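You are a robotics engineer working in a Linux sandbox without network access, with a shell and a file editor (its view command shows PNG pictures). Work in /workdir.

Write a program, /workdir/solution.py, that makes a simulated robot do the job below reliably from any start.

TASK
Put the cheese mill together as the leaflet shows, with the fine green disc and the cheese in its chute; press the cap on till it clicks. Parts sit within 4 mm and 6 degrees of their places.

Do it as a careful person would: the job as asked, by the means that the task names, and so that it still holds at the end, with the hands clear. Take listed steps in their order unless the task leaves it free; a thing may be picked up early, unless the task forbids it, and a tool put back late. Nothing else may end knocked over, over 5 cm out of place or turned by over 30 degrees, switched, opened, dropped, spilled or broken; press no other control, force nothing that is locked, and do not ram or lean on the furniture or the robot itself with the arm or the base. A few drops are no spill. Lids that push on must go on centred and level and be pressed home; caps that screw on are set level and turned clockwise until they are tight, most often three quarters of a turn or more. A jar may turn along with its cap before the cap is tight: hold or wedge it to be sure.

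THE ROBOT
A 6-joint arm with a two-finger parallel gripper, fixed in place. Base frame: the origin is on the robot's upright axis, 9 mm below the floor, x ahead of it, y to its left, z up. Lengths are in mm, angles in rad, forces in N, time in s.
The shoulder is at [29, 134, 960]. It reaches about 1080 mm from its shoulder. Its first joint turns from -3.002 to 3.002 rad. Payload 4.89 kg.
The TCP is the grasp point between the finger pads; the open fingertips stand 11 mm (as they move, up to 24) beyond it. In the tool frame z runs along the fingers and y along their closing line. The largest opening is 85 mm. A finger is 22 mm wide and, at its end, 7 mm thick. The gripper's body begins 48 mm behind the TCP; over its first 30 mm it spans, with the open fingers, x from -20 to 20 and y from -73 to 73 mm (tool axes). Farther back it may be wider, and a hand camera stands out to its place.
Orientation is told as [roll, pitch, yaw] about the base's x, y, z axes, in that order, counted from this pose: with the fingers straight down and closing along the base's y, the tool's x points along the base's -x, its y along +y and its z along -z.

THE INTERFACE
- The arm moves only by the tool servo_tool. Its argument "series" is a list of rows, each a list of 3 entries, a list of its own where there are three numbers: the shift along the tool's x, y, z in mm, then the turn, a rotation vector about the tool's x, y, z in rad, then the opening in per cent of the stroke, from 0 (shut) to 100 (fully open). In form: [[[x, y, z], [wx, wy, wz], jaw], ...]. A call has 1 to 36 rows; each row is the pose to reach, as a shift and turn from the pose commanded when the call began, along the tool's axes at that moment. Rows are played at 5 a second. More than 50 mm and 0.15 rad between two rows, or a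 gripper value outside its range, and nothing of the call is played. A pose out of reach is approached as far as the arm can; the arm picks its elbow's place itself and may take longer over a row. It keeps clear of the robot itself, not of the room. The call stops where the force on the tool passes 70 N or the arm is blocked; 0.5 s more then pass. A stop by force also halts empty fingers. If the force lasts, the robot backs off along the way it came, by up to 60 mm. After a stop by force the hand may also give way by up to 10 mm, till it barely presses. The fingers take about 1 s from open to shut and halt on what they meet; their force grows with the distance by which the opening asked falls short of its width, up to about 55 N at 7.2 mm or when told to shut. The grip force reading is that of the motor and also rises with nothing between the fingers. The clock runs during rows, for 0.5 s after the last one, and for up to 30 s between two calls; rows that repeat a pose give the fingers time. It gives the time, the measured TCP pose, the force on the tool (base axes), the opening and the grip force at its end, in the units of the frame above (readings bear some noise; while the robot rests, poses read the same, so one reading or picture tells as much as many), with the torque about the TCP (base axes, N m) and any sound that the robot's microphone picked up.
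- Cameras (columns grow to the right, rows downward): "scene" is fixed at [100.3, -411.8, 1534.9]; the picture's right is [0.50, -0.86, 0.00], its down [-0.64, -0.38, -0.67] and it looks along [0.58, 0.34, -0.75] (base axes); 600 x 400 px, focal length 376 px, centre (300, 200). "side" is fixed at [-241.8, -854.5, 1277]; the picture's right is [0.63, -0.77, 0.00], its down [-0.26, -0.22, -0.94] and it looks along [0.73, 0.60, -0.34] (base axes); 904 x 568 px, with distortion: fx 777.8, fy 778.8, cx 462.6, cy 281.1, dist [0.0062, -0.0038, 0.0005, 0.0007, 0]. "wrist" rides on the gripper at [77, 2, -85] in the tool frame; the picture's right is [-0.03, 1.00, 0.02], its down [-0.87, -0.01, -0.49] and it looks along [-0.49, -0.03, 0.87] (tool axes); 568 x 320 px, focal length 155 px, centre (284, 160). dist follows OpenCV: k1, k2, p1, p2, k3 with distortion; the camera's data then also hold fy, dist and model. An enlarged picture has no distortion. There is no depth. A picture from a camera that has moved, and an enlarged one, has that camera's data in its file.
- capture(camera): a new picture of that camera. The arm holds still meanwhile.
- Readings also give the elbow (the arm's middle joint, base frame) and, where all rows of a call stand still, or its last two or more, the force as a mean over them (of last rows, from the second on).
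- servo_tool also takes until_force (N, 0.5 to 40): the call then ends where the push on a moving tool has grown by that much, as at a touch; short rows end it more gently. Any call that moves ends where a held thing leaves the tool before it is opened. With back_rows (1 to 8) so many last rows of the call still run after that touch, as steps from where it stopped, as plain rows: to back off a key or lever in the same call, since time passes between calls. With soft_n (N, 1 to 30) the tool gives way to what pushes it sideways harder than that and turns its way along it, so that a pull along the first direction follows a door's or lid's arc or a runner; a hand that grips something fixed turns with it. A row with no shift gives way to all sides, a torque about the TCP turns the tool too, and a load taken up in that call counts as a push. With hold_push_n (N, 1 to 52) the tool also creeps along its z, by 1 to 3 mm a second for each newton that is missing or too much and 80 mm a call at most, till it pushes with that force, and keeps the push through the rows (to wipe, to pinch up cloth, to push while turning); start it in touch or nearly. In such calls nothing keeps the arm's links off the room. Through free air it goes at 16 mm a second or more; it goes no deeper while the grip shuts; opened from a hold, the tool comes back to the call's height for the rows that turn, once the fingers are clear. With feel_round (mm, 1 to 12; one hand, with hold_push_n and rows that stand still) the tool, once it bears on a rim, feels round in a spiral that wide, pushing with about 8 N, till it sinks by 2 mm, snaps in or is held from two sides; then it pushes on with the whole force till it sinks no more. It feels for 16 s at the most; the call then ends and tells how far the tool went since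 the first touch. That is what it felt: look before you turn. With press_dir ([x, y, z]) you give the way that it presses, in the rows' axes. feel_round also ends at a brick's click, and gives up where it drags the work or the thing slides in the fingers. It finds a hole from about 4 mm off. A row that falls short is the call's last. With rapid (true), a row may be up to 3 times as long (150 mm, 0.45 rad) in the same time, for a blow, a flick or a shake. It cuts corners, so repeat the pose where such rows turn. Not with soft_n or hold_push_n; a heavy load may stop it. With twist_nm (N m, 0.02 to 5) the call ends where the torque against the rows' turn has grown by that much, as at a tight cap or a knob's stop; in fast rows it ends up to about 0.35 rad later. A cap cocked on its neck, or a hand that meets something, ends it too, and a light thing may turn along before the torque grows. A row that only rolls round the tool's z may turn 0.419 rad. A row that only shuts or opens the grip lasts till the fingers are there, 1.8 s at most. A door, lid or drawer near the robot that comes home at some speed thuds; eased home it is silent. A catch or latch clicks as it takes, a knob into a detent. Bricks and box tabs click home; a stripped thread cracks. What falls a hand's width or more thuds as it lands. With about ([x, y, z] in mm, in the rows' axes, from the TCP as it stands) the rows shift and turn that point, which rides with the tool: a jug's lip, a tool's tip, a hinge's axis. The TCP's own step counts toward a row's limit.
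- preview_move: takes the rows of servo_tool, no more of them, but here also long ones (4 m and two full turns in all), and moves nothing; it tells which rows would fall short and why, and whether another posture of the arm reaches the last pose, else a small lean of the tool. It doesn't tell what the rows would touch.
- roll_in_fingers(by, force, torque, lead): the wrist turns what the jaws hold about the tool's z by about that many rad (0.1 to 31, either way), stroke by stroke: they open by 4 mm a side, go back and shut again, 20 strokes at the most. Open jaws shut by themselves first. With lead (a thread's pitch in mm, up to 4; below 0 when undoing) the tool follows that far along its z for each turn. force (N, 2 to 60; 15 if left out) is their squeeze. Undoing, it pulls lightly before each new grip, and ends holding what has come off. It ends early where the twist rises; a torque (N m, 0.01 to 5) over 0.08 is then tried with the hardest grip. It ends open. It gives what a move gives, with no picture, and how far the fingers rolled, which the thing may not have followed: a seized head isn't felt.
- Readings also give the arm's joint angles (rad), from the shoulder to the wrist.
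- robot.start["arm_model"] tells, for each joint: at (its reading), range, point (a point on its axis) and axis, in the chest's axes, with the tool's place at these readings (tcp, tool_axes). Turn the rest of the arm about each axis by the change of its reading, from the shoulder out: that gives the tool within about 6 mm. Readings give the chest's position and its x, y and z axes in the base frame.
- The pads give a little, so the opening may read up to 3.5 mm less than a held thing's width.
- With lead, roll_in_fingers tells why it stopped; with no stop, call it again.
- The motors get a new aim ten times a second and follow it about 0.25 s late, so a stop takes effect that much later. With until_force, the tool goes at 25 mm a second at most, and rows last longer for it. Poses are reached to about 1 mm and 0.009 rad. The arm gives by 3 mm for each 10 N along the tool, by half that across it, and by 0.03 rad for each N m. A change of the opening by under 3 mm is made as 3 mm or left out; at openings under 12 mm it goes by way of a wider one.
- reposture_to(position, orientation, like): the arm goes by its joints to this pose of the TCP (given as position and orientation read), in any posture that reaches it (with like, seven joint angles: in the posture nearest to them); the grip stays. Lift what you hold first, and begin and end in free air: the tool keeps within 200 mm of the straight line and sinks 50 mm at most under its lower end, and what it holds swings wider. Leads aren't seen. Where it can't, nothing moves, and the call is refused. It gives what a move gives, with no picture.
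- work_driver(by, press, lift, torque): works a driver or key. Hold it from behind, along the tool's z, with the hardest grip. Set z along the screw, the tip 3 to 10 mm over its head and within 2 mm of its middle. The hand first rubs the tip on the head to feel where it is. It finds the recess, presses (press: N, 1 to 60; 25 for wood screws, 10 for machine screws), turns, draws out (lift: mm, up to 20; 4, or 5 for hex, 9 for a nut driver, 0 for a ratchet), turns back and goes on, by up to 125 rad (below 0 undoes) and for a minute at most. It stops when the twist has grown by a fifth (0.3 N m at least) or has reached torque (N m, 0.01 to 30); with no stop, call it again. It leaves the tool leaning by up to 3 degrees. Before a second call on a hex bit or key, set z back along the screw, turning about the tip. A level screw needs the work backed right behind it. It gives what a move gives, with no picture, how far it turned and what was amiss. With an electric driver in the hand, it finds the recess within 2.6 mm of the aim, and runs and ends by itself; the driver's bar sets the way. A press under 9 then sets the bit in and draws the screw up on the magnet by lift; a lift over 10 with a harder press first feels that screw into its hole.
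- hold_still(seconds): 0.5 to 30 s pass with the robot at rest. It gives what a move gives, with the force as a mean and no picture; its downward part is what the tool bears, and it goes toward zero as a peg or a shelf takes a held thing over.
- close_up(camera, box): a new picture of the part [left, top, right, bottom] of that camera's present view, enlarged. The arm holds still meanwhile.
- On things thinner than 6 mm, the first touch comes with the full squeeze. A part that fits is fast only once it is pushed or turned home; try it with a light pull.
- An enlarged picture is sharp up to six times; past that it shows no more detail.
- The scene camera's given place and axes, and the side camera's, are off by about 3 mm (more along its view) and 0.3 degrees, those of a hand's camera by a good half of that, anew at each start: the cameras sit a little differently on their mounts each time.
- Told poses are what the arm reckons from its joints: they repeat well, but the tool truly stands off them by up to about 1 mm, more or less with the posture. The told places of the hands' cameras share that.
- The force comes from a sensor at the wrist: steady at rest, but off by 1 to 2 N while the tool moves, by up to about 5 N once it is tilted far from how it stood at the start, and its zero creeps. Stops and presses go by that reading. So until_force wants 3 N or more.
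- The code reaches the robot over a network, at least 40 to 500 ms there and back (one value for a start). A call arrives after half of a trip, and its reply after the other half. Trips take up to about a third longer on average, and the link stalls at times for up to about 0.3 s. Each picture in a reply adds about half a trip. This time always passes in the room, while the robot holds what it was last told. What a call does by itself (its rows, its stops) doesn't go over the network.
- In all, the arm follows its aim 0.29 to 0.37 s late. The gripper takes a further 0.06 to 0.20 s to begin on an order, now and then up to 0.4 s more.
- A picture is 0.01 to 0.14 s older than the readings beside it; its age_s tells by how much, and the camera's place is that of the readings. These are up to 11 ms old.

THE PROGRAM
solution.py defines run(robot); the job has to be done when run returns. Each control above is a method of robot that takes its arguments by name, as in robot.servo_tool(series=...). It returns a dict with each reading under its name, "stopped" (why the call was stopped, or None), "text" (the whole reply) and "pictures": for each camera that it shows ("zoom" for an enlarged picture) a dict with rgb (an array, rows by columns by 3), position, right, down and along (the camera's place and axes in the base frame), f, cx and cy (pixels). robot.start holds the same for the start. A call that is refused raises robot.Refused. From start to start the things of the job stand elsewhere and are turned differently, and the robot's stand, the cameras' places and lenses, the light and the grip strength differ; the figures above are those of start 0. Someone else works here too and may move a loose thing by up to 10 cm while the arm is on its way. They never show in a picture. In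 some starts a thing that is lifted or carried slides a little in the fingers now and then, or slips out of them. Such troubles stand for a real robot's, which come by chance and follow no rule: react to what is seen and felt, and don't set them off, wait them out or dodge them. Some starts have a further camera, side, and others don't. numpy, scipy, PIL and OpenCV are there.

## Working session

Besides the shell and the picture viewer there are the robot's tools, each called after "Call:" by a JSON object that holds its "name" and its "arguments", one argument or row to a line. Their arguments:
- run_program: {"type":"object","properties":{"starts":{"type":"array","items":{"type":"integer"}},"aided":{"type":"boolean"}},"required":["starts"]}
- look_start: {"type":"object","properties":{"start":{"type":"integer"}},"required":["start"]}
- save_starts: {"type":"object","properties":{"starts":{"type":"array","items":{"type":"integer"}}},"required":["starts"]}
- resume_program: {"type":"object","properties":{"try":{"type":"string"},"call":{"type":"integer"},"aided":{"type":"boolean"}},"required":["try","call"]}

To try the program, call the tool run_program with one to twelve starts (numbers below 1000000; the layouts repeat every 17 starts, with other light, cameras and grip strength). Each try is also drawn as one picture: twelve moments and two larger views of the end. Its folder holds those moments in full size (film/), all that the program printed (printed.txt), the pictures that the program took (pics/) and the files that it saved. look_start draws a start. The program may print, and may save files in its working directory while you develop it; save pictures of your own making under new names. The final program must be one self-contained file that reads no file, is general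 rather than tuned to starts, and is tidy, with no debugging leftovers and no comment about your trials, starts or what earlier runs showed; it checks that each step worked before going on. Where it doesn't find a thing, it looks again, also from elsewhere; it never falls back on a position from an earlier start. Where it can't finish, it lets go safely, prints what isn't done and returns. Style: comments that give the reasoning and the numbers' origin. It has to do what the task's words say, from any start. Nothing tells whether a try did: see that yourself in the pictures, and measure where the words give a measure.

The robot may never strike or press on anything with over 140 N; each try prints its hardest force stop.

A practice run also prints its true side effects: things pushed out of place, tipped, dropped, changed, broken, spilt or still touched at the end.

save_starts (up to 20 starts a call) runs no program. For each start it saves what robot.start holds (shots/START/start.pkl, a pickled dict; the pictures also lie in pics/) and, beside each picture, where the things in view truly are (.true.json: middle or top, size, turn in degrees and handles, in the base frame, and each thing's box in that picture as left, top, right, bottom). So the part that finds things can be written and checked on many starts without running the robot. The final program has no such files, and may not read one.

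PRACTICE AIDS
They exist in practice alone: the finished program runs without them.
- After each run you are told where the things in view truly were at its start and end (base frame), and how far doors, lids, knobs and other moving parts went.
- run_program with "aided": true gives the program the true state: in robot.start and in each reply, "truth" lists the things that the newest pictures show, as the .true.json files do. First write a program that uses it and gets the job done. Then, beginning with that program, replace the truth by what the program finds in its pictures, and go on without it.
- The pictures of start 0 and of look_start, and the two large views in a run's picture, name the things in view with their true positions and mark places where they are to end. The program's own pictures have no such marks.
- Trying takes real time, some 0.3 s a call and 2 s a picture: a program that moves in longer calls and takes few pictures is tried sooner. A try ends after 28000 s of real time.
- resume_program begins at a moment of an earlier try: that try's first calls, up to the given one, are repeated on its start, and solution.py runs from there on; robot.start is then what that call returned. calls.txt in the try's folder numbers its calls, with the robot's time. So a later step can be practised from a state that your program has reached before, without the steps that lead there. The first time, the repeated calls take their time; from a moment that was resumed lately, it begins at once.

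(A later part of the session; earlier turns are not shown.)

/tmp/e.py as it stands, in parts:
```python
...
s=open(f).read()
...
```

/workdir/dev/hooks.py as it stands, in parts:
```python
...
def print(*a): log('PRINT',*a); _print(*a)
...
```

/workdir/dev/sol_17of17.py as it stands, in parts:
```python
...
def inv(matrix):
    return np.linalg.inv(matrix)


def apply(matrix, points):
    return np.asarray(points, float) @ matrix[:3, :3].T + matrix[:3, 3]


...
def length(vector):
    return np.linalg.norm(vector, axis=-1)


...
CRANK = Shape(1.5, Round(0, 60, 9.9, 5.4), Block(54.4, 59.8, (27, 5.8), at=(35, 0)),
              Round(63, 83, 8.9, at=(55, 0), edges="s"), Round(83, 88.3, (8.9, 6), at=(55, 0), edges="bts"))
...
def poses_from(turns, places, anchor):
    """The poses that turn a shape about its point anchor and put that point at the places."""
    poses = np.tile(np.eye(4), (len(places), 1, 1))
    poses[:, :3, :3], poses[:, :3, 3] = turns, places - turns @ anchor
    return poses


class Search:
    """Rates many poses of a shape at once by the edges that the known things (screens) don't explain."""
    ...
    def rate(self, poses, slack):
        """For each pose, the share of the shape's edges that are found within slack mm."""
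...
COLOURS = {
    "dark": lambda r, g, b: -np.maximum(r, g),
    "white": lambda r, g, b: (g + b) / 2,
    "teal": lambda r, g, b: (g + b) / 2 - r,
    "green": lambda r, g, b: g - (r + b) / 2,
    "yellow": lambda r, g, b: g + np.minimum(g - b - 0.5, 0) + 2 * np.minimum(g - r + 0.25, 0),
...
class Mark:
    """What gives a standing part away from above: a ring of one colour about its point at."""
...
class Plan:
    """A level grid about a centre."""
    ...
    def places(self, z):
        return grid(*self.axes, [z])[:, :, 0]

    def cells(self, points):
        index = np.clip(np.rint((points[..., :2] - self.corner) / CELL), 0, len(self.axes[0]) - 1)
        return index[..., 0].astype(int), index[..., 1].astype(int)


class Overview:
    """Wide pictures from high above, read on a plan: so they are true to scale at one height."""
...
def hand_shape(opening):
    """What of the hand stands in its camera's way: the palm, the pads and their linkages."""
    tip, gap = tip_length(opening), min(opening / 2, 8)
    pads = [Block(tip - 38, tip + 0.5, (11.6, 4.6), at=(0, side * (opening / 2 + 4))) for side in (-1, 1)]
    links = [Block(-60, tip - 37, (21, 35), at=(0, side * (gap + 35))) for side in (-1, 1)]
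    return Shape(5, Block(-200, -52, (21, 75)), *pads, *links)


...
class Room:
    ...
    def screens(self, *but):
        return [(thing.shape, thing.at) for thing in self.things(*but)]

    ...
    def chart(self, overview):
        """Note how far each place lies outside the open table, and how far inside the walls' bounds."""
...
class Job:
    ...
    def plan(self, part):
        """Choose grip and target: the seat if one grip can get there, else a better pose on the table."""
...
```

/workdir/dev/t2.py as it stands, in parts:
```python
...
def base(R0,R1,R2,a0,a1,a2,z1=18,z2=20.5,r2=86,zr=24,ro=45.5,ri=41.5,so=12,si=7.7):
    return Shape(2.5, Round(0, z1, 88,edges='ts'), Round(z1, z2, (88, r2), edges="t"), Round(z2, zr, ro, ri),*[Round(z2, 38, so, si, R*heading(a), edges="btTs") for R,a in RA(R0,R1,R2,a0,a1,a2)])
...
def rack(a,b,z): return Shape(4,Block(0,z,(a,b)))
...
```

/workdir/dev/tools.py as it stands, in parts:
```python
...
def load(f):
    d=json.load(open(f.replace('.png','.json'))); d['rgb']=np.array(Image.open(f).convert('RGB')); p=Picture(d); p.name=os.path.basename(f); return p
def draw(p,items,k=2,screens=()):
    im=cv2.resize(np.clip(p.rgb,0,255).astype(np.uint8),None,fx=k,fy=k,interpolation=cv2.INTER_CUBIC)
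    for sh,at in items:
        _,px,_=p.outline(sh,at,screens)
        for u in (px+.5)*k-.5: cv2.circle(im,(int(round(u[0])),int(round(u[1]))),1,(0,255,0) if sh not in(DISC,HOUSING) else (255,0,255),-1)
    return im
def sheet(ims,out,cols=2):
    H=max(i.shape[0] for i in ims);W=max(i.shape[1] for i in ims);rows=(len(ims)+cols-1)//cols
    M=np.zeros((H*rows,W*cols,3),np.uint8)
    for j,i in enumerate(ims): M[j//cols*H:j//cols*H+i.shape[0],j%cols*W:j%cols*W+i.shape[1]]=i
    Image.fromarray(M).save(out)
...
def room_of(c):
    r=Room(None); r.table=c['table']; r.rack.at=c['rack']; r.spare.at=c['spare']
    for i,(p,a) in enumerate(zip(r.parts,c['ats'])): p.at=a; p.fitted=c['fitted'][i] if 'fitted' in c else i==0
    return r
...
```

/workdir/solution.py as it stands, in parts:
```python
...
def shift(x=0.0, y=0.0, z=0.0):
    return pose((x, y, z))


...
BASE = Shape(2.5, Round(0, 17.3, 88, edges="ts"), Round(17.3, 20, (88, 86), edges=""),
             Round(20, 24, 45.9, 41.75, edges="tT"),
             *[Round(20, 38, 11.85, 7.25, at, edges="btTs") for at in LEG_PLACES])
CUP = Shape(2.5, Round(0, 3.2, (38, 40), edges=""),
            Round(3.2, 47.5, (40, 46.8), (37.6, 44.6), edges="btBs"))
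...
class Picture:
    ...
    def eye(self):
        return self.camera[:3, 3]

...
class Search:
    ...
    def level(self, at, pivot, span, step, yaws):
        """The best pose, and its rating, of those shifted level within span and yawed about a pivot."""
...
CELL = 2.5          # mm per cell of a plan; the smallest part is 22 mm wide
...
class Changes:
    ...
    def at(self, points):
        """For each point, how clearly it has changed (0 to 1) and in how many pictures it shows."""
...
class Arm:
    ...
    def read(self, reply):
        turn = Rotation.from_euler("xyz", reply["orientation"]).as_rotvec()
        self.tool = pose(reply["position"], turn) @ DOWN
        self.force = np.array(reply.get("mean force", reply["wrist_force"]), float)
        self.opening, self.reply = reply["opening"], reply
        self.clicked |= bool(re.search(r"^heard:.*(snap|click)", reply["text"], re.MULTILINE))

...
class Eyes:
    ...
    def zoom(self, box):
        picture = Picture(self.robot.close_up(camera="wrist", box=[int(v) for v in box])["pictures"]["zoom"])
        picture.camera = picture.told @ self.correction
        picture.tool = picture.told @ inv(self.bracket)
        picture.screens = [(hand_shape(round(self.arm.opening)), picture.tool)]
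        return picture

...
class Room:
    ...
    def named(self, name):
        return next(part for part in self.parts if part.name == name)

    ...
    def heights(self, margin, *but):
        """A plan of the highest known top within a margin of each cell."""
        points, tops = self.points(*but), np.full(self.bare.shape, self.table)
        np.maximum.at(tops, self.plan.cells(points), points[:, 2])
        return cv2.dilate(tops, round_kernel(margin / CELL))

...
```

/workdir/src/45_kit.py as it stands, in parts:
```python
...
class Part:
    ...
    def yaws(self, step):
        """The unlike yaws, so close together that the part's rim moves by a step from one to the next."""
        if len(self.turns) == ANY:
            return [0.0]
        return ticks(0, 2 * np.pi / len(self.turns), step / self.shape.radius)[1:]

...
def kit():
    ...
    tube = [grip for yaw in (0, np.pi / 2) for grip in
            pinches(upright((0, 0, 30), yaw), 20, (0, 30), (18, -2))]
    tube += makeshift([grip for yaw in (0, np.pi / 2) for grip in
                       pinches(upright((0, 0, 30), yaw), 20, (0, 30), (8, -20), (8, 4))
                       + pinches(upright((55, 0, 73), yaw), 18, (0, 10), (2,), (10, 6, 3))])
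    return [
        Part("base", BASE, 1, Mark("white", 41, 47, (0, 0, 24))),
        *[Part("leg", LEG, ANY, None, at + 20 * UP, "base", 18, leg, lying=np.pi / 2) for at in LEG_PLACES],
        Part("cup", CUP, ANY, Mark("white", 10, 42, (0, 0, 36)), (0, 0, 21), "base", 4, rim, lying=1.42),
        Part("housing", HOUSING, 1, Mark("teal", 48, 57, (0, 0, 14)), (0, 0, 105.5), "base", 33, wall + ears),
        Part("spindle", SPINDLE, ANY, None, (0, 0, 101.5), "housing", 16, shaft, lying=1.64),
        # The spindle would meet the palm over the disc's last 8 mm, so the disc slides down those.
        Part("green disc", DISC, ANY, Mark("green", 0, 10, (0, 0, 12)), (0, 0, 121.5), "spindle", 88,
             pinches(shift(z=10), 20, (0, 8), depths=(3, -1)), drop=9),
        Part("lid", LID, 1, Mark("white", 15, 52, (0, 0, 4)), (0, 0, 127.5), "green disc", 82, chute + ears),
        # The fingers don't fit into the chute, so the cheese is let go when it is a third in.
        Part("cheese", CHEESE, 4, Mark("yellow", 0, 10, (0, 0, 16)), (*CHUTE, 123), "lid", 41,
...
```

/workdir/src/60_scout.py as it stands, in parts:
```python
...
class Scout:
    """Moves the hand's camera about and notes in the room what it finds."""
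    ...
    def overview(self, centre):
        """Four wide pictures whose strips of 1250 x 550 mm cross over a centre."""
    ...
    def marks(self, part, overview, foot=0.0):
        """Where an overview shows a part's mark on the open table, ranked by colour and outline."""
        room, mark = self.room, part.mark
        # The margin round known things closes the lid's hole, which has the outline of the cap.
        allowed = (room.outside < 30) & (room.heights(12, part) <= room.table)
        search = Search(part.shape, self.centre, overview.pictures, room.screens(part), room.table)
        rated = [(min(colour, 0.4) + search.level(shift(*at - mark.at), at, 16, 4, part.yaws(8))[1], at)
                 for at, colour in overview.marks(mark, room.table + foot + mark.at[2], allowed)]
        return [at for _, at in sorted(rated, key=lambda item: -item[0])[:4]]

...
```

```bash
cd /workdir; cat src/55_room.py
```

```text
# ----------------------------------------------------------------------------------------------
# What is known of the table, and where that leaves room for the hand
# ----------------------------------------------------------------------------------------------

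WALL_GAP = 8        # a wall may stand right at the table's edge, which is charted to about two cells
MAX_LEAN = 1.1      # beyond this, the hand's body comes lower than its fingertips


class Room:
    """The things' poses and a chart of the table, with the choices of grips and routes that follow."""

    def __init__(self, arm):
        self.arm, self.parts = arm, kit()
        self.base, self.rack = self.parts[0], Part("rack", RACK, 1, None)
        self.spare = Part("coarse disc", DISC, ANY, Mark("red", 0, 10, (0, 0, 12)))
        self.table = 740.0      # a usual table's height, only to frame the first look at the base
        self.plan = self.outside = self.unknown_tops = self.inside = self.clutter = None
        self.bare = False
        self.shunned = []       # poses in which the tool was stopped or saw nothing, each with a range in mm

    def named(self, name):
        return next(part for part in self.parts if part.name == name)

    def things(self, *but):
        return [thing for thing in [self.rack, self.spare, *self.parts]
                if thing.at is not None and thing not in but]

    def screens(self, *but):
        return [(thing.shape, thing.at) for thing in self.things(*but)]

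    def points(self, *but):
        return np.vstack([np.zeros((0, 3)), *(thing.points for thing in self.things(*but))])

    def heights(self, margin, *but):
        """A plan of the highest known top within a margin of each cell."""
        points, tops = self.points(*but), np.full(self.bare.shape, self.table)
        np.maximum.at(tops, self.plan.cells(points), points[:, 2])
        return cv2.dilate(tops, round_kernel(margin / CELL))

    def chart(self, overview):
        """Note how far each place lies outside the open table, and how far inside the walls' bounds."""
        self.plan, self.bare = overview.plan, self.bare | overview.bare(self.base.at)
        # Gaps as small as the loose parts, under 150 mm, count as open table.
        far = distance_to(self.bare | (self.heights(10) > self.table)) > 75
        self.outside = distance_to(distance_to(far) > 75)
        # Outside it, something may rise as steeply and as high as the leaflet.
        self.unknown_tops = self.table + np.minimum(1.5 * self.outside, 270)
        # Walls are straight, so none cuts the hull round the table and the robot's own place. Tall things
        # put spikes on the table's outline, which go when it is shrunk by 40 mm and grown again.
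        inner = np.argwhere(distance_to(~ndimage.binary_fill_holes(self.bare)) > 40)
        stand = [(360 * heading(angle)[:2] - self.plan.corner) / CELL for angle in angles(8)]
        corners = cv2.convexHull(np.int32(np.vstack([inner, stand]))[:, ::-1].copy())
        hull = cv2.fillConvexPoly(np.zeros(far.shape), corners, 1) > 0
        self.inside = 40 - distance_to(hull)
        self.note_clutter()

    def note_clutter(self):
        """Note, with 15 mm to spare, where something over 10 mm wide is neither bare table nor known."""
        self.clutter = distance_to(distance_to(self.bare | (self.heights(25) > self.table)) > 5) < 20

    def seat(self, part):
        """Where a part belongs, centred on its guide as that truly sits."""
        guide, seat = self.named(part.guide), self.base.at @ part.seat
        height = min(part.seat[2, 3] + part.entry - guide.seat[2, 3], guide.shape.points[:, 2].max())
        mouth = apply(guide.at, (*(part.seat - guide.seat)[:2, 3], height))
        return upright((*mouth[:2], seat[2, 3]), yaw_of(guide.at if guide.name == "lid" else seat))

    def seated(self, part, at):
        """Whether a pose is within the task's 4 mm and 6 degrees of the part's seat."""
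        if not self.named(part.guide).fitted:
            return False
        miss, middle = inv(self.seat(part)) @ part.handiest(at), part.shape.middle
        turned = length(turn_of(miss)) if len(part.turns) == 1 else tilt_of(miss)
        return length(apply(miss, middle) - middle) < 4 and turned < np.radians(6)

    def rests(self, part, at):
        """Whether a part at a pose touches something without being in it."""
        points, rack = apply(at, part.shape.points), self.rack
        # The rack's shape has no holes, so it is left out for a rod that stands in it.
        racked = (part.shape in (LEG, SPINDLE) and tilt_of(at) < 0.2 and rack.at is not None
                  and RACK.distance(apply(inv(rack.at), points)).min() < -3)
        but = (part, rack) if racked else (part,)
        gap = min(points[:, 2].min() - self.table,
                  part.shape.distance(apply(inv(at), self.points(*but))).min(),
                  *(shape.distance(apply(inv(other), points)).min() for shape, other in self.screens(*but)))
        return -3 < gap < (9 if racked else 3) or self.seated(part, at)

    def leeway(self, tool, opening):
        """How far the hand and the wrist keep from where a wall may be, up to 40 mm."""
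        joints = np.array(self.arm.wrist(tool))[:, None] + [55 * heading(angle) for angle in angles(8)]
        points = np.vstack([apply(tool, hand_hull(opening).points), *joints])
        return self.inside[self.plan.cells(points)].min()

    def cost(self, tool, opening, points):
        """How awkward a pose of the tool is among points; infinite where it won't go."""
        arm, hull, lean = self.arm, hand_hull(opening), tilt_of(tool @ DOWN)
        around = (tool, shift(z=80) @ tool, tool @ shift(z=-60))
        if lean > MAX_LEAN or not all(arm.reaches(at, self.table + 20) for at in around):
            return np.inf
        own, local = apply(tool, hull.points), apply(inv(tool), points)
        local = local[length(local[:, :2]) < 112]
        gaps = np.array([solid.distance(apply(into, local)).min(initial=12)
                         for solid, into in zip(hull.solids, hull.into)])
        if gaps[0] < 0.3 or gaps[1:].min() < 3 or own[:, 2].min() < self.table + 0.8:
            return np.inf
        twist = wrap(facing(tool) - arm.azimuth(tool[:3, 3]))
        cost = np.sum((12 - gaps) ** 2) / 40 + 10 * lean ** 2 + 0.3 * twist ** 2
        if not self.plan:
            return cost
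        for shunned, span in self.shunned:
            miss = inv(shunned) @ tool
            cost += 25 * np.exp(-(length(miss[:3, 3]) / span) ** 2 - (length(turn_of(miss)) / 0.5) ** 2)
        leeway, cells = min(self.leeway(at, opening) for at in around[::2]), self.plan.cells(own)
        # Clutter is taken to be 60 mm tall. The fingers may come beside it, as their part lies there too.
        clutter = self.table + 60 * (self.clutter[cells] & (hull.points[:, 2] < -45))
        risk = (np.maximum(self.unknown_tops[cells], clutter) - own[:, 2]).max(initial=0)
        return cost + (min(leeway - 28, 0) / 10) ** 2 + (risk / 12) ** 2 if leeway >= WALL_GAP else np.inf

    def obstacles(self, part, at):
        """The points that the hand must clear round a part; the spindle runs between fingers on a hub."""
        spindle = self.named("spindle")
        between = spindle.fitted and part.shape is not LID and apart(at, spindle.at) < 4
        return self.points(part, spindle if between else None)

    def choose(self, part, start, targets):
        """The easiest way to take a part from a pose to one of the targets: (grip, pose, target) or None."""
        ends = [(np.array([at @ turn for at in poses for turn in part.turns]), self.obstacles(part, poses[0]))
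                for poses in ([start], targets)]

        def leaning(poses, grip):
            leans = np.arccos(np.clip(-poses[:, 2] @ grip.tool[:, 2], -1, 1))
            return np.where(leans > MAX_LEAN, np.inf, 10 * leans ** 2)

        # The cost of leaning is quick to tell and bounds the whole from below.
        bounds = [grip.cost + sum(leaning(poses, grip).min() for poses, _ in ends) for grip in part.grips]
        least, choice = 60, None
        for index in np.argsort(bounds):
            grip = part.grips[index]
            if bounds[index] >= least:
                break
            if not grip.clears(part.shape):
                continue
            total, chosen = grip.cost, []
            for poses, points in ends:
                costs = [self.cost(at @ grip.tool, grip.opening, points) if total + bound < least else np.inf
                         for at, bound in zip(poses, leaning(poses, grip))]
                total += min(costs)
                chosen.append(poses[np.argmin(costs)])
            if total < least:
                least, choice = total, (grip, *chosen)
        return choice

    def set_downs(self, part, rest, near):
        """Poses in which a part rests on the bare table: on a roomy spot at an easy reach, near a point."""
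        room = distance_to(~self.bare | (self.heights(5, part) > self.table))
        tall = self.heights(130, part) > self.table + 60
        places = self.plan.places(self.table)
        out = length(places[..., :2] - self.arm.pivot[:2])
        merit = (np.minimum(room, part.shape.radius + 50) - 25 * tall - 0.06 * length(places - near)
                 - np.maximum(abs(out - 600) - 150, 0))
        spot = places[np.unravel_index(merit.argmax(), merit.shape)]
        foot = shift(*-apply(rest, part.shape.middle)[:2], -apply(rest, part.shape.points)[:, 2].min())
        return [upright(spot, yaw) @ foot @ rest for yaw in angles(8)]

    def route(self, goal, opening, held=None, hold=None):
        """Poses from the tool's to a goal that keep off the walls and pass 15 mm over all that is known.

        Any loose part may have been moved into the way, so none of the route is lower than they are.
        A held part goes no higher than it has to, to keep its fall short if it slips.
        """
        own, tool = hand_hull(opening).points, self.arm.tool
        if held:
            own = np.vstack([own, apply(hold, held.shape.points)])
        loose = [part.shape.points[:, 2].max() for part in self.parts if not part.fitted and part is not held]
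        lowest = self.table + max([18] + [top for top in loose if top < 50])
        tops = np.maximum(self.heights(22, held), np.maximum(self.unknown_tops, lowest))
        start = shift(z=goal[2, 3] - tool[2, 3]) @ tool
        for detour in (0, 0.3, 0.6, 1):
            # Near a wall, the hand first draws in towards the mill and turns there.
            ends = [shift(*detour * (self.base.at - at)[:2, 3]) @ at for at in (start, goal) if detour]
            corners = [start, *ends, goal]
            path = [start] + [at for a, b in zip(corners, corners[1:])
                              for at in self.arm.between(a, b, 18 if held else 35)]
            leeways = [self.leeway(at, opening) for at in path]
            if min(leeways) >= min(2 * WALL_GAP, leeways[0] - CELL, leeways[-1] - CELL):
                break
        lifts = [15 + (tops[self.plan.cells(points)] - points[:, 2]).max()
                 for points in (apply(at, own) for at in path)]
        if held:
            lifts = ndimage.grey_closing(ndimage.maximum_filter(lifts, 3), 5)
        else:
            lifts = np.maximum(max(lifts), np.linspace(tool[2, 3] - goal[2, 3], 0, len(path)))
        return [shift(z=lift) @ at for lift, at in zip(lifts, path)] + [goal]

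    def follow(self, route, opening, step):
        """Go along a route, feeling the way where a wall may be near; false if something stopped the tool."""
        for near, poses in itertools.groupby(route, lambda at: self.leeway(at, opening) < 3 * WALL_GAP):
            if not self.arm.move(*poses, steps=step, **({"until_force": 8} if near else {})):
                if not self.arm.let_slip():
                    self.back_off()
                return False
        return True

    def back_off(self):
        """Note where the hand has met something, and ease off it: up, and in towards the mill."""
        self.shunned.append((self.arm.tool, 80))
        inward = heading(bearing((self.base.at - self.arm.tool)[:3, 3]))
        self.arm.move(shift(*20 * inward + 30 * UP) @ self.arm.tool, steps=5, until_force=15)
```

```bash
cd /workdir
ls runs/024_start109/pics/*.png | head -30 | xargs -n1 basename | tr '\n' ' '; cat > /tmp/c.py <<'E'
exec(open('/workdir/dev/tools.py').read())
d='/workdir/runs/024_start109'
c=pickle.load(open(d+'/cands.pkl','rb')); r=room_of(c); cup=r.named('cup'); print(cup.at[:3,3], r.base.at[:3,3])
ps=[load(f) for f in sorted(glob.glob(d+'/pics/*zoom.png'))]
ov=[p for p in ps if abs(p.f-ps[0].f)<1 and p.eye[2]>r.table+450]
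print([p.name for p in ov])
sheet([draw(p,[(CUP,cup.at)],k=1) for p in ov[4:12]],'/tmp/s.png',2)
E
python3 /tmp/c.py
```

```text
000_scene.png 000_side.png 000_wrist.png 005_zoom.png 009_zoom.png 013_zoom.png 017_zoom.png 020_zoom.png 023_zoom.png 025_zoom.png 028_zoom.png 030_zoom.png 032_zoom.png 035_zoom.png 038_zoom.png 040_zoom.png 045_zoom.png 049_zoom.png 053_zoom.png 057_zoom.png 060_zoom.png 064_zoom.png 066_zoom.png 069_zoom.png 072_zoom.png 075_zoom.png 078_zoom.png 080_zoom.png 083_zoom.png 085_zoom.png [ 266.405 -314.918  738.859] [ 484.69  -345.887  737.445]
['005_zoom.png', '009_zoom.png', '013_zoom.png', '017_zoom.png', '045_zoom.png', '049_zoom.png', '053_zoom.png', '057_zoom.png', '101_zoom.png', '105_zoom.png', '108_zoom.png', '112_zoom.png', '126_zoom.png', '129_zoom.png', '133_zoom.png', '136_zoom.png']
```

View /tmp/s.png

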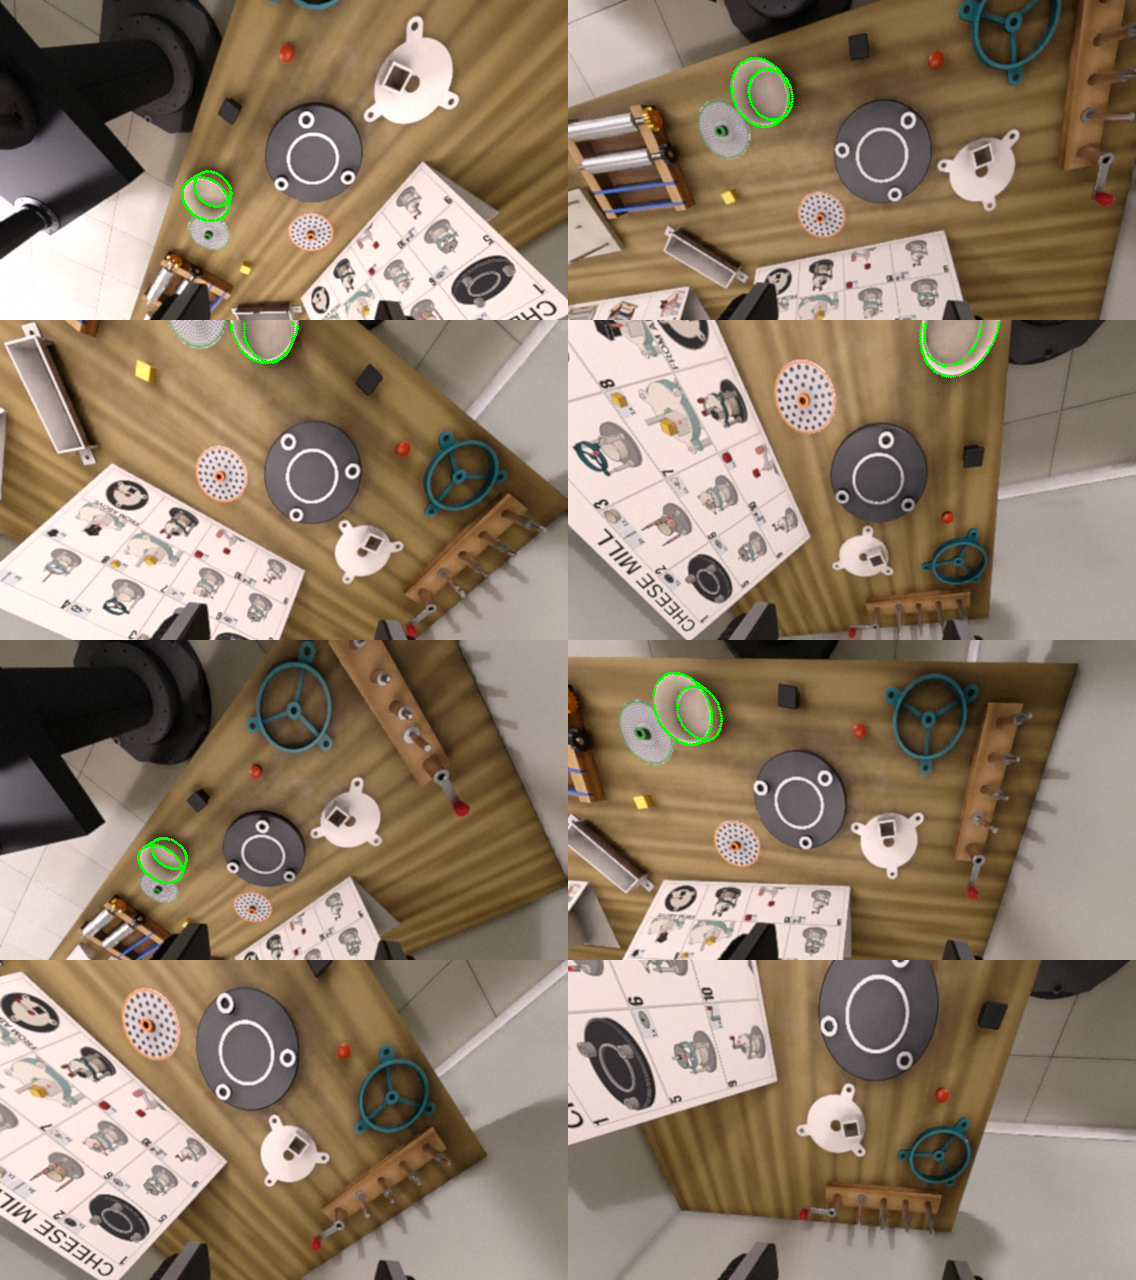

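```bash
cd /workdir; cat > /tmp/c.py <<'E'
exec(open('/workdir/dev/tools.py').read())
def ovs(d):
    c=pickle.load(open(d+'/cands.pkl','rb')); r=room_of(c)
    x=c['c'][0]['pic']; B=inv(x['tool'])@x['camera']
    ps=[load(f) for f in sorted(glob.glob(d+'/pics/*zoom.png'))]
    ov=[p for p in ps if abs(p.f-ps[0].f)<1 and p.eye[2]>r.table+450]
    for p in ov: p.tool=p.camera@inv(B); p.screens=[(hand_shape(70),p.tool)]
    return c,r,[Overview(ov[i:i+4],Plan(r.base.at[:3,3])) for i in range(4,len(ov),4)]
if __name__=='__main__':
  for d in sorted(glob.glob('/workdir/runs/024_*')):
    c,r,O=ovs(d); true={p:p.at for p in [*r.parts,r.spare]}
    for p in true:
        if p is not r.base: p.at=None
    r.rack.at=None
    for o in O:
        r.chart(o); out=[]
        for p,at in true.items():
            if p.mark and p is not r.base:
                m=apply(at,p.mark.at)
                ms=list(o.marks(p.mark,m[2],(r.outside<30)|(length(o.plan.places(m[2])-m)<30)))
                k=[(i,v) for i,(a,v) in enumerate(ms) if length(a-m)<22]
                out.append('%s out%.0f %s'%(p.name[:5],r.outside[o.plan.cells(m)],'#%d %.2f'%k[0] if k else 'NONE'))
        print(d[-3:],' | '.join(out))
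E
python3 /tmp/c.py
```

```text
102 cup out0 #1 0.26 | housi out0 #0 0.50 | green out0 #0 0.49 | lid out0 #0 0.45 | chees out0 #0 0.74 | pushe out0 #1 0.35 | crank out0 #0 0.68 | cap out0 #2 0.31 | coars out0 #2 0.32
103 cup out0 #0 0.31 | housi out0 #0 0.48 | green out0 #0 0.45 | lid out0 #2 0.32 | chees out0 #0 0.71 | pushe out0 #0 0.37 | crank out0 #0 0.61 | cap out0 #1 0.29 | coars out0 #1 0.27
104 cup out0 #7 0.10 | housi out0 #0 0.51 | green out0 #0 0.46 | lid out0 #0 0.36 | chees out0 #0 0.69 | pushe out0 #1 0.41 | crank out0 #0 0.75 | cap out0 #0 0.51 | coars out0 #1 0.35
106 cup out0 #1 0.19 | housi out0 #0 0.48 | green out0 #0 0.41 | lid out0 #0 0.26 | chees out0 #1 0.38 | pushe out0 #1 0.53 | crank out0 #0 0.81 | cap out0 #0 0.86 | coars out0 #1 0.39
107 cup out0 #0 0.28 | housi out0 #0 0.41 | green out0 #0 0.50 | lid out0 #1 0.33 | chees out0 #0 0.89 | pushe out0 #1 0.37 | crank out0 #0 0.58 | cap out0 #0 0.48 | coars out0 #2 0.39
108 cup out0 #0 0.16 | housi out0 #0 0.35 | green out0 #0 0.47 | lid out0 #0 0.26 | chees out0 #1 0.36 | pushe out0 #2 0.32 | crank out0 #0 0.73 | cap out0 #0 0.50 | coars out0 #2 0.23
109 cup out0 NONE | housi out0 #0 0.47 | green out0 #0 0.37 | lid out0 #1 0.30 | chees out0 #0 0.53 | pushe out0 #0 0.48 | crank out0 #0 0.61 | cap out0 #0 0.60 | coars out0 #1 0.29
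109 cup out0 NONE | housi out0 #0 0.43 | green out0 #0 0.37 | lid out0 #1 0.28 | chees out0 #0 0.48 | pushe out0 #0 0.44 | crank out0 #0 0.73 | cap out0 #0 0.58 | coars out0 #1 0.31
109 cup out0 #7 0.14 | housi out0 #0 0.44 | green out0 #0 0.38 | lid out0 #1 0.32 | chees out0 #0 0.58 | pushe out0 #0 0.47 | crank out0 #0 0.46 | cap out0 #0 0.53 | coars out0 #2 0.29
111 cup out0 #0 0.39 | housi out0 #0 0.39 | green out0 #0 0.40 | lid out0 #3 0.23 | chees out0 #1 0.32 | pushe out0 #0 0.71 | crank out0 #0 0.58 | cap out0 #0 0.49 | coars out0 #1 0.30
113 cup out0 #0 0.27 | housi out0 #0 0.52 | green out0 #0 0.36 | lid out0 #1 0.33 | chees out0 #0 0.75 | pushe out0 #1 0.40 | crank out0 #0 0.49 | cap out0 #0 0.39 | coars out0 #1 0.32
114 cup out0 #5 0.11 | housi out0 #0 0.35 | green out0 #0 0.39 | lid out0 #2 0.23 | chees out0 #0 0.41 | pushe out0 #0 0.47 | crank out0 #0 0.62 | cap out0 #0 0.55 | coars out0 #2 0.31
115 cup out0 #3 0.12 | housi out0 #0 0.39 | green out0 #0 0.35 | lid out0 #0 0.29 | chees out0 #0 0.33 | pushe out0 #0 0.42 | crank out0 #0 0.76 | cap out0 #0 0.38 | coars out0 #1 0.25
118 cup out0 #6 0.12 | housi out0 #0 0.45 | green out0 #0 0.39 | lid out0 #0 0.26 | chees out0 #0 0.53 | pushe out0 #0 0.52 | crank out0 #0 0.44 | cap out0 #0 0.50 | coars out0 #1 0.28
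```

```bash
cd /workdir; cat > /tmp/d.py <<'E'
__name__='x'; exec(open('/tmp/c.py').read())
COLOURS.update(blue=lambda r,g,b:b, pale=lambda r,g,b:2*b-r, pale2=lambda r,g,b:1.5*b-r,pale3=lambda r,g,b:1.5*b-.5*r)
V=[('white',10,42,36),('blue',10,42,36),('pale3',10,42,36),('pale',10,42,36),('pale2',10,42,36),('pale',10,46,30),('pale',25,47,40),('white',25,47,40)]
def one(d):
    c,r,O=ovs(d); cup=r.named('cup'); at=cup.at; L=[]
    for p in [*r.parts,r.spare]:
        if p.shape.radius<=CUP.radius and p.mark and p.shape is not CRANK: p.at=None
    for o in O:
        r.chart(o); out=[]
        allowed=(r.outside<30)&(r.heights(12)<=r.table)
        for col,i,ou,z in V:
            mk=Mark(col,i,ou,(0,0,z)); m=apply(at,mk.at)
            ms=list(o.marks(mk,m[2],allowed))
            k=[(i,v,length(a-m)) for i,(a,v) in enumerate(ms) if length(a-m)<22]
            out.append('#%d %.2f %2.0f'%k[0] if k else 'NONE      ')
        t=time.time()
        S=Search(CUP,r.base.at[:3,3],o.pictures,r.screens(),r.table)
        pl=o.plan.places(r.table)[::2,::2][allowed[::2,::2]]
        ra=S.rate(poses_from(np.eye(3),pl,np.zeros(3)),2.4); near=length(pl-at[:3,3])<10; far=length(pl-at[:3,3])>55
        out.append('outline %.2f vs %.2f (%.1fs)'%(ra[near].max(),ra[far].max(),time.time()-t))
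        L.append(d[-3:]+' '+' | '.join(out))
    return L
for d in sorted(glob.glob('/workdir/runs/024_*')): print(*one(d),sep='\n')
E
python3 /tmp/d.py; nproc
```

```text
102 #1 0.26  4 | #1 0.34  4 | #2 0.49  4 | #2 0.63  4 | #2 0.46  4 | #2 0.79  6 | #0 0.83  2 | #0 0.37  2 | outline 0.74 vs 0.40 (1.0s)
103 #0 0.31  8 | #0 0.39  8 | #0 0.55  8 | #1 0.67  8 | #2 0.44  8 | #1 0.85  8 | #0 0.88  3 | #0 0.41  5 | outline 0.74 vs 0.38 (0.9s)
104 #5 0.10  3 | #5 0.11  3 | #2 0.20  3 | #2 0.29  6 | #2 0.24  4 | #2 0.40  1 | #2 0.46  3 | #2 0.19  3 | outline 0.64 vs 0.39 (0.9s)
106 #1 0.19  1 | #2 0.27  1 | #2 0.36  1 | #2 0.45  1 | #2 0.31  1 | #2 0.58  2 | #0 0.60  3 | #0 0.27  2 | outline 0.74 vs 0.39 (0.9s)
107 #0 0.28  7 | #2 0.30  7 | #2 0.38  7 | #2 0.46  7 | #2 0.31  7 | #2 0.58  7 | #0 0.60  2 | #0 0.37  3 | outline 0.70 vs 0.34 (0.9s)
108 #0 0.16 18 | #2 0.25  2 | #2 0.37  2 | #2 0.49  2 | #2 0.36  2 | #2 0.59  1 | #1 0.62  2 | #0 0.21  4 | outline 0.71 vs 0.37 (0.9s)
109 NONE       | #9 0.11 21 | #8 0.14 21 | #8 0.16 21 | #5 0.12 21 | #5 0.18  7 | #5 0.24  2 | #5 0.10 11 | outline 0.73 vs 0.39 (0.9s)
109 NONE       | NONE       | NONE       | NONE       | NONE       | #9 0.13 15 | #4 0.25 11 | #4 0.14 11 | outline 0.61 vs 0.37 (1.0s)
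109 #6 0.14  2 | #2 0.20  2 | #2 0.29  2 | #2 0.37  2 | #2 0.27  2 | #2 0.54  4 | #0 0.60  2 | #0 0.27  2 | outline 0.78 vs 0.42 (0.9s)
111 #0 0.39  2 | #0 0.51  2 | #0 0.64  2 | #0 0.78  2 | #1 0.52  2 | #0 0.96  7 | #0 1.03  2 | #0 0.52  2 | outline 0.75 vs 0.33 (1.0s)
113 #0 0.27  2 | #1 0.31  2 | #2 0.44  2 | #2 0.56  2 | #2 0.41  2 | #1 0.69  1 | #0 0.74  1 | #0 0.36  1 | outline 0.73 vs 0.35 (1.0s)
114 #4 0.11  5 | #2 0.18  5 | #2 0.27  5 | #2 0.36  5 | #2 0.26  5 | #2 0.49  5 | #1 0.55  1 | #2 0.20  1 | outline 0.68 vs 0.41 (1.0s)
115 #2 0.12 14 | #2 0.17 14 | #2 0.23 17 | #2 0.30 17 | #2 0.24  4 | #2 0.38  4 | #2 0.38  2 | #3 0.08  4 | outline 0.70 vs 0.36 (1.0s)
118 #5 0.12  5 | #3 0.16  5 | #3 0.26  5 | #3 0.35  5 | #2 0.26  5 | #2 0.48  5 | #0 0.56  3 | #0 0.24  3 | outline 0.68 vs 0.37 (1.0s)
2
```

```bash
cd /workdir; cat > /tmp/e.py <<'E'
def rep(f,a,b):
    s=open(f).read(); assert s.count(a)==1,a
    open(f,'w').write(s.replace(a,b))
f='/workdir/src/60_scout.py'
rep(f,'''        rated = [(min(colour, 0.4) + search.level(shift(*at - mark.at), at, 16, 4, part.yaws(8))[1], at)
                 for at, colour in overview.marks(mark, room.table + foot + mark.at[2], allowed)]
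''','''        marked = list(overview.marks(mark, room.table + foot + mark.at[2], allowed))
        if part.shape is CUP:
            # Its shaded inside stands out little, but a round outline is quickly sought all over the table.
            places = room.plan.places(room.table + mark.at[2])[::2, ::2][allowed[::2, ::2]]
            marked.append((places[search.rate(poses_from(np.eye(3), places, mark.at), CELL).argmax()], 0.4))
        rated = [(min(colour, 0.4) + search.level(shift(*at - mark.at), at, 16, 4, part.yaws(8))[1], at)
                 for at, colour in marked]
''')
rep('/workdir/src/45_kit.py','Mark("white", 10, 42, (0, 0, 36))','Mark("white", 25, 47, (0, 0, 40))')
E
python3 /tmp/e.py; dev/build.sh; awk 'length>110' solution.py
cat > /tmp/d.py <<'E'
__name__='x'; exec(open('/tmp/c.py').read())
for d in sorted(glob.glob('/workdir/runs/024_*')):
    c,r,O=ovs(d); true={p:p.at for p in [*r.parts,r.spare]}; s=Scout(None,None,None,r); s.centre=r.base.at[:3,3]
    for o in O:
        for p in true:
            if p.mark and p.shape not in(BASE,CRANK): p.at=None
        r.chart(o); out=[]
        for p in sorted(true,key=lambda p:-p.shape.radius):
            if p.at is None:
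                m=apply(true[p],p.mark.at); k=[(i,length(a-m)) for i,a in enumerate(s.marks(p,o)) if length(a-m)<22]
                out.append(p.name[:6]+(' #%d %2.0f'%k[0] if k else ' NONE')); p.at=true[p]
        print(d[-3:],' | '.join(out),flush=True)
E
time python3 /tmp/d.py
```

```text
102 lid #0  4 | housin #0  2 | cup #0  3 | green  #0  2 | coarse #0  2 | pusher #0  6 | cheese #0  2 | cap #0  3
103 lid #0  3 | housin #0  3 | cup #0  5 | green  #0  5 | coarse #0  3 | pusher #0  4 | cheese #0  7 | cap #0  4
104 lid #0  4 | housin #0  2 | cup #0  6 | green  #0  3 | coarse #0  3 | pusher #0  1 | cheese #0  7 | cap #0  3
106 lid #0  5 | housin #0  2 | cup #0  1 | green  #0  4 | coarse #0  2 | pusher #0  3 | cheese #0  1 | cap #0  2
107 lid #0  4 | housin #0  4 | cup #0  4 | green  #0  1 | coarse #0  2 | pusher #0 10 | cheese #0  2 | cap #0  2
108 lid #0  1 | housin #0  1 | cup #0  5 | green  #0  4 | coarse #0  3 | pusher #0  7 | cheese #0  1 | cap #0  5
109 lid #0  3 | housin #0  1 | cup #0  3 | green  #0  1 | coarse #0  2 | pusher #0  1 | cheese #0  6 | cap #0  1
109 lid #0  3 | housin #0  1 | cup #0  3 | green  #0  1 | coarse #0  2 | pusher #0  3 | cheese #0  8 | cap #0  1
109 lid #0  2 | housin #0  2 | cup #0  3 | green  #0  1 | coarse #0  2 | pusher #0  3 | cheese #0  4 | cap #0  3
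111 lid #0  2 | housin #0  3 | cup #0  2 | green  #0  2 | coarse #0  2 | pusher #0 17 | cheese #0  1 | cap #0  4
113 lid #0  5 | housin #0  3 | cup #0  2 | green  #0  3 | coarse #0  2 | pusher #0  8 | cheese #0  2 | cap #0  3
114 lid #0  2 | housin #0  2 | cup #0  2 | green  #0  2 | coarse #0  1 | pusher #0  4 | cheese #0  3 | cap #0  2
115 lid #0  2 | housin #0  2 | cup #0  2 | green  #0  2 | coarse #0  2 | pusher #0  3 | cheese #0 13 | cap #0  2
118 lid #0  4 | housin #0  2 | cup #0  3 | green  #0  1 | coarse #0  1 | pusher #0  1 | cheese #0  4 | cap #0  4
real	4m25.651s
user	5m44.052s
sys	0m2.828s
```

```bash
cd /workdir; grep -c "" solution.py; head -30 solution.py
```

```text
1916
"""Put the cheese mill together as its leaflet shows.

The order is: three legs and the cup onto the base, then housing, spindle, green disc, lid, cheese,
pusher, crank and cap, which is pressed till it clicks.

Every pose comes from fitting a part's known shape to the edges in the hand camera's pictures. First
the base is found, which also gives the table's height and the camera's true seat, and then the loose
parts. For each part the table is checked for changes, a grip is chosen that has room at both ends, and
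the part is taken. Over the mill, part and mill are measured from the same pose, so that the arm's
own error drops out. The part is lowered by feel, let go, and looked at on its seat. A part that has
been moved, has slipped or sits badly is searched for and taken again.

Lengths are in mm, angles in rad and forces in N.
"""

import contextlib
import copy
import functools
import itertools
import re

import cv2
import numpy as np
from scipy import ndimage
from scipy.spatial import ConvexHull
from scipy.spatial.transform import Rotation

# ----------------------------------------------------------------------------------------------
# Poses: 4 x 4 matrices in the base frame
# ----------------------------------------------------------------------------------------------
```

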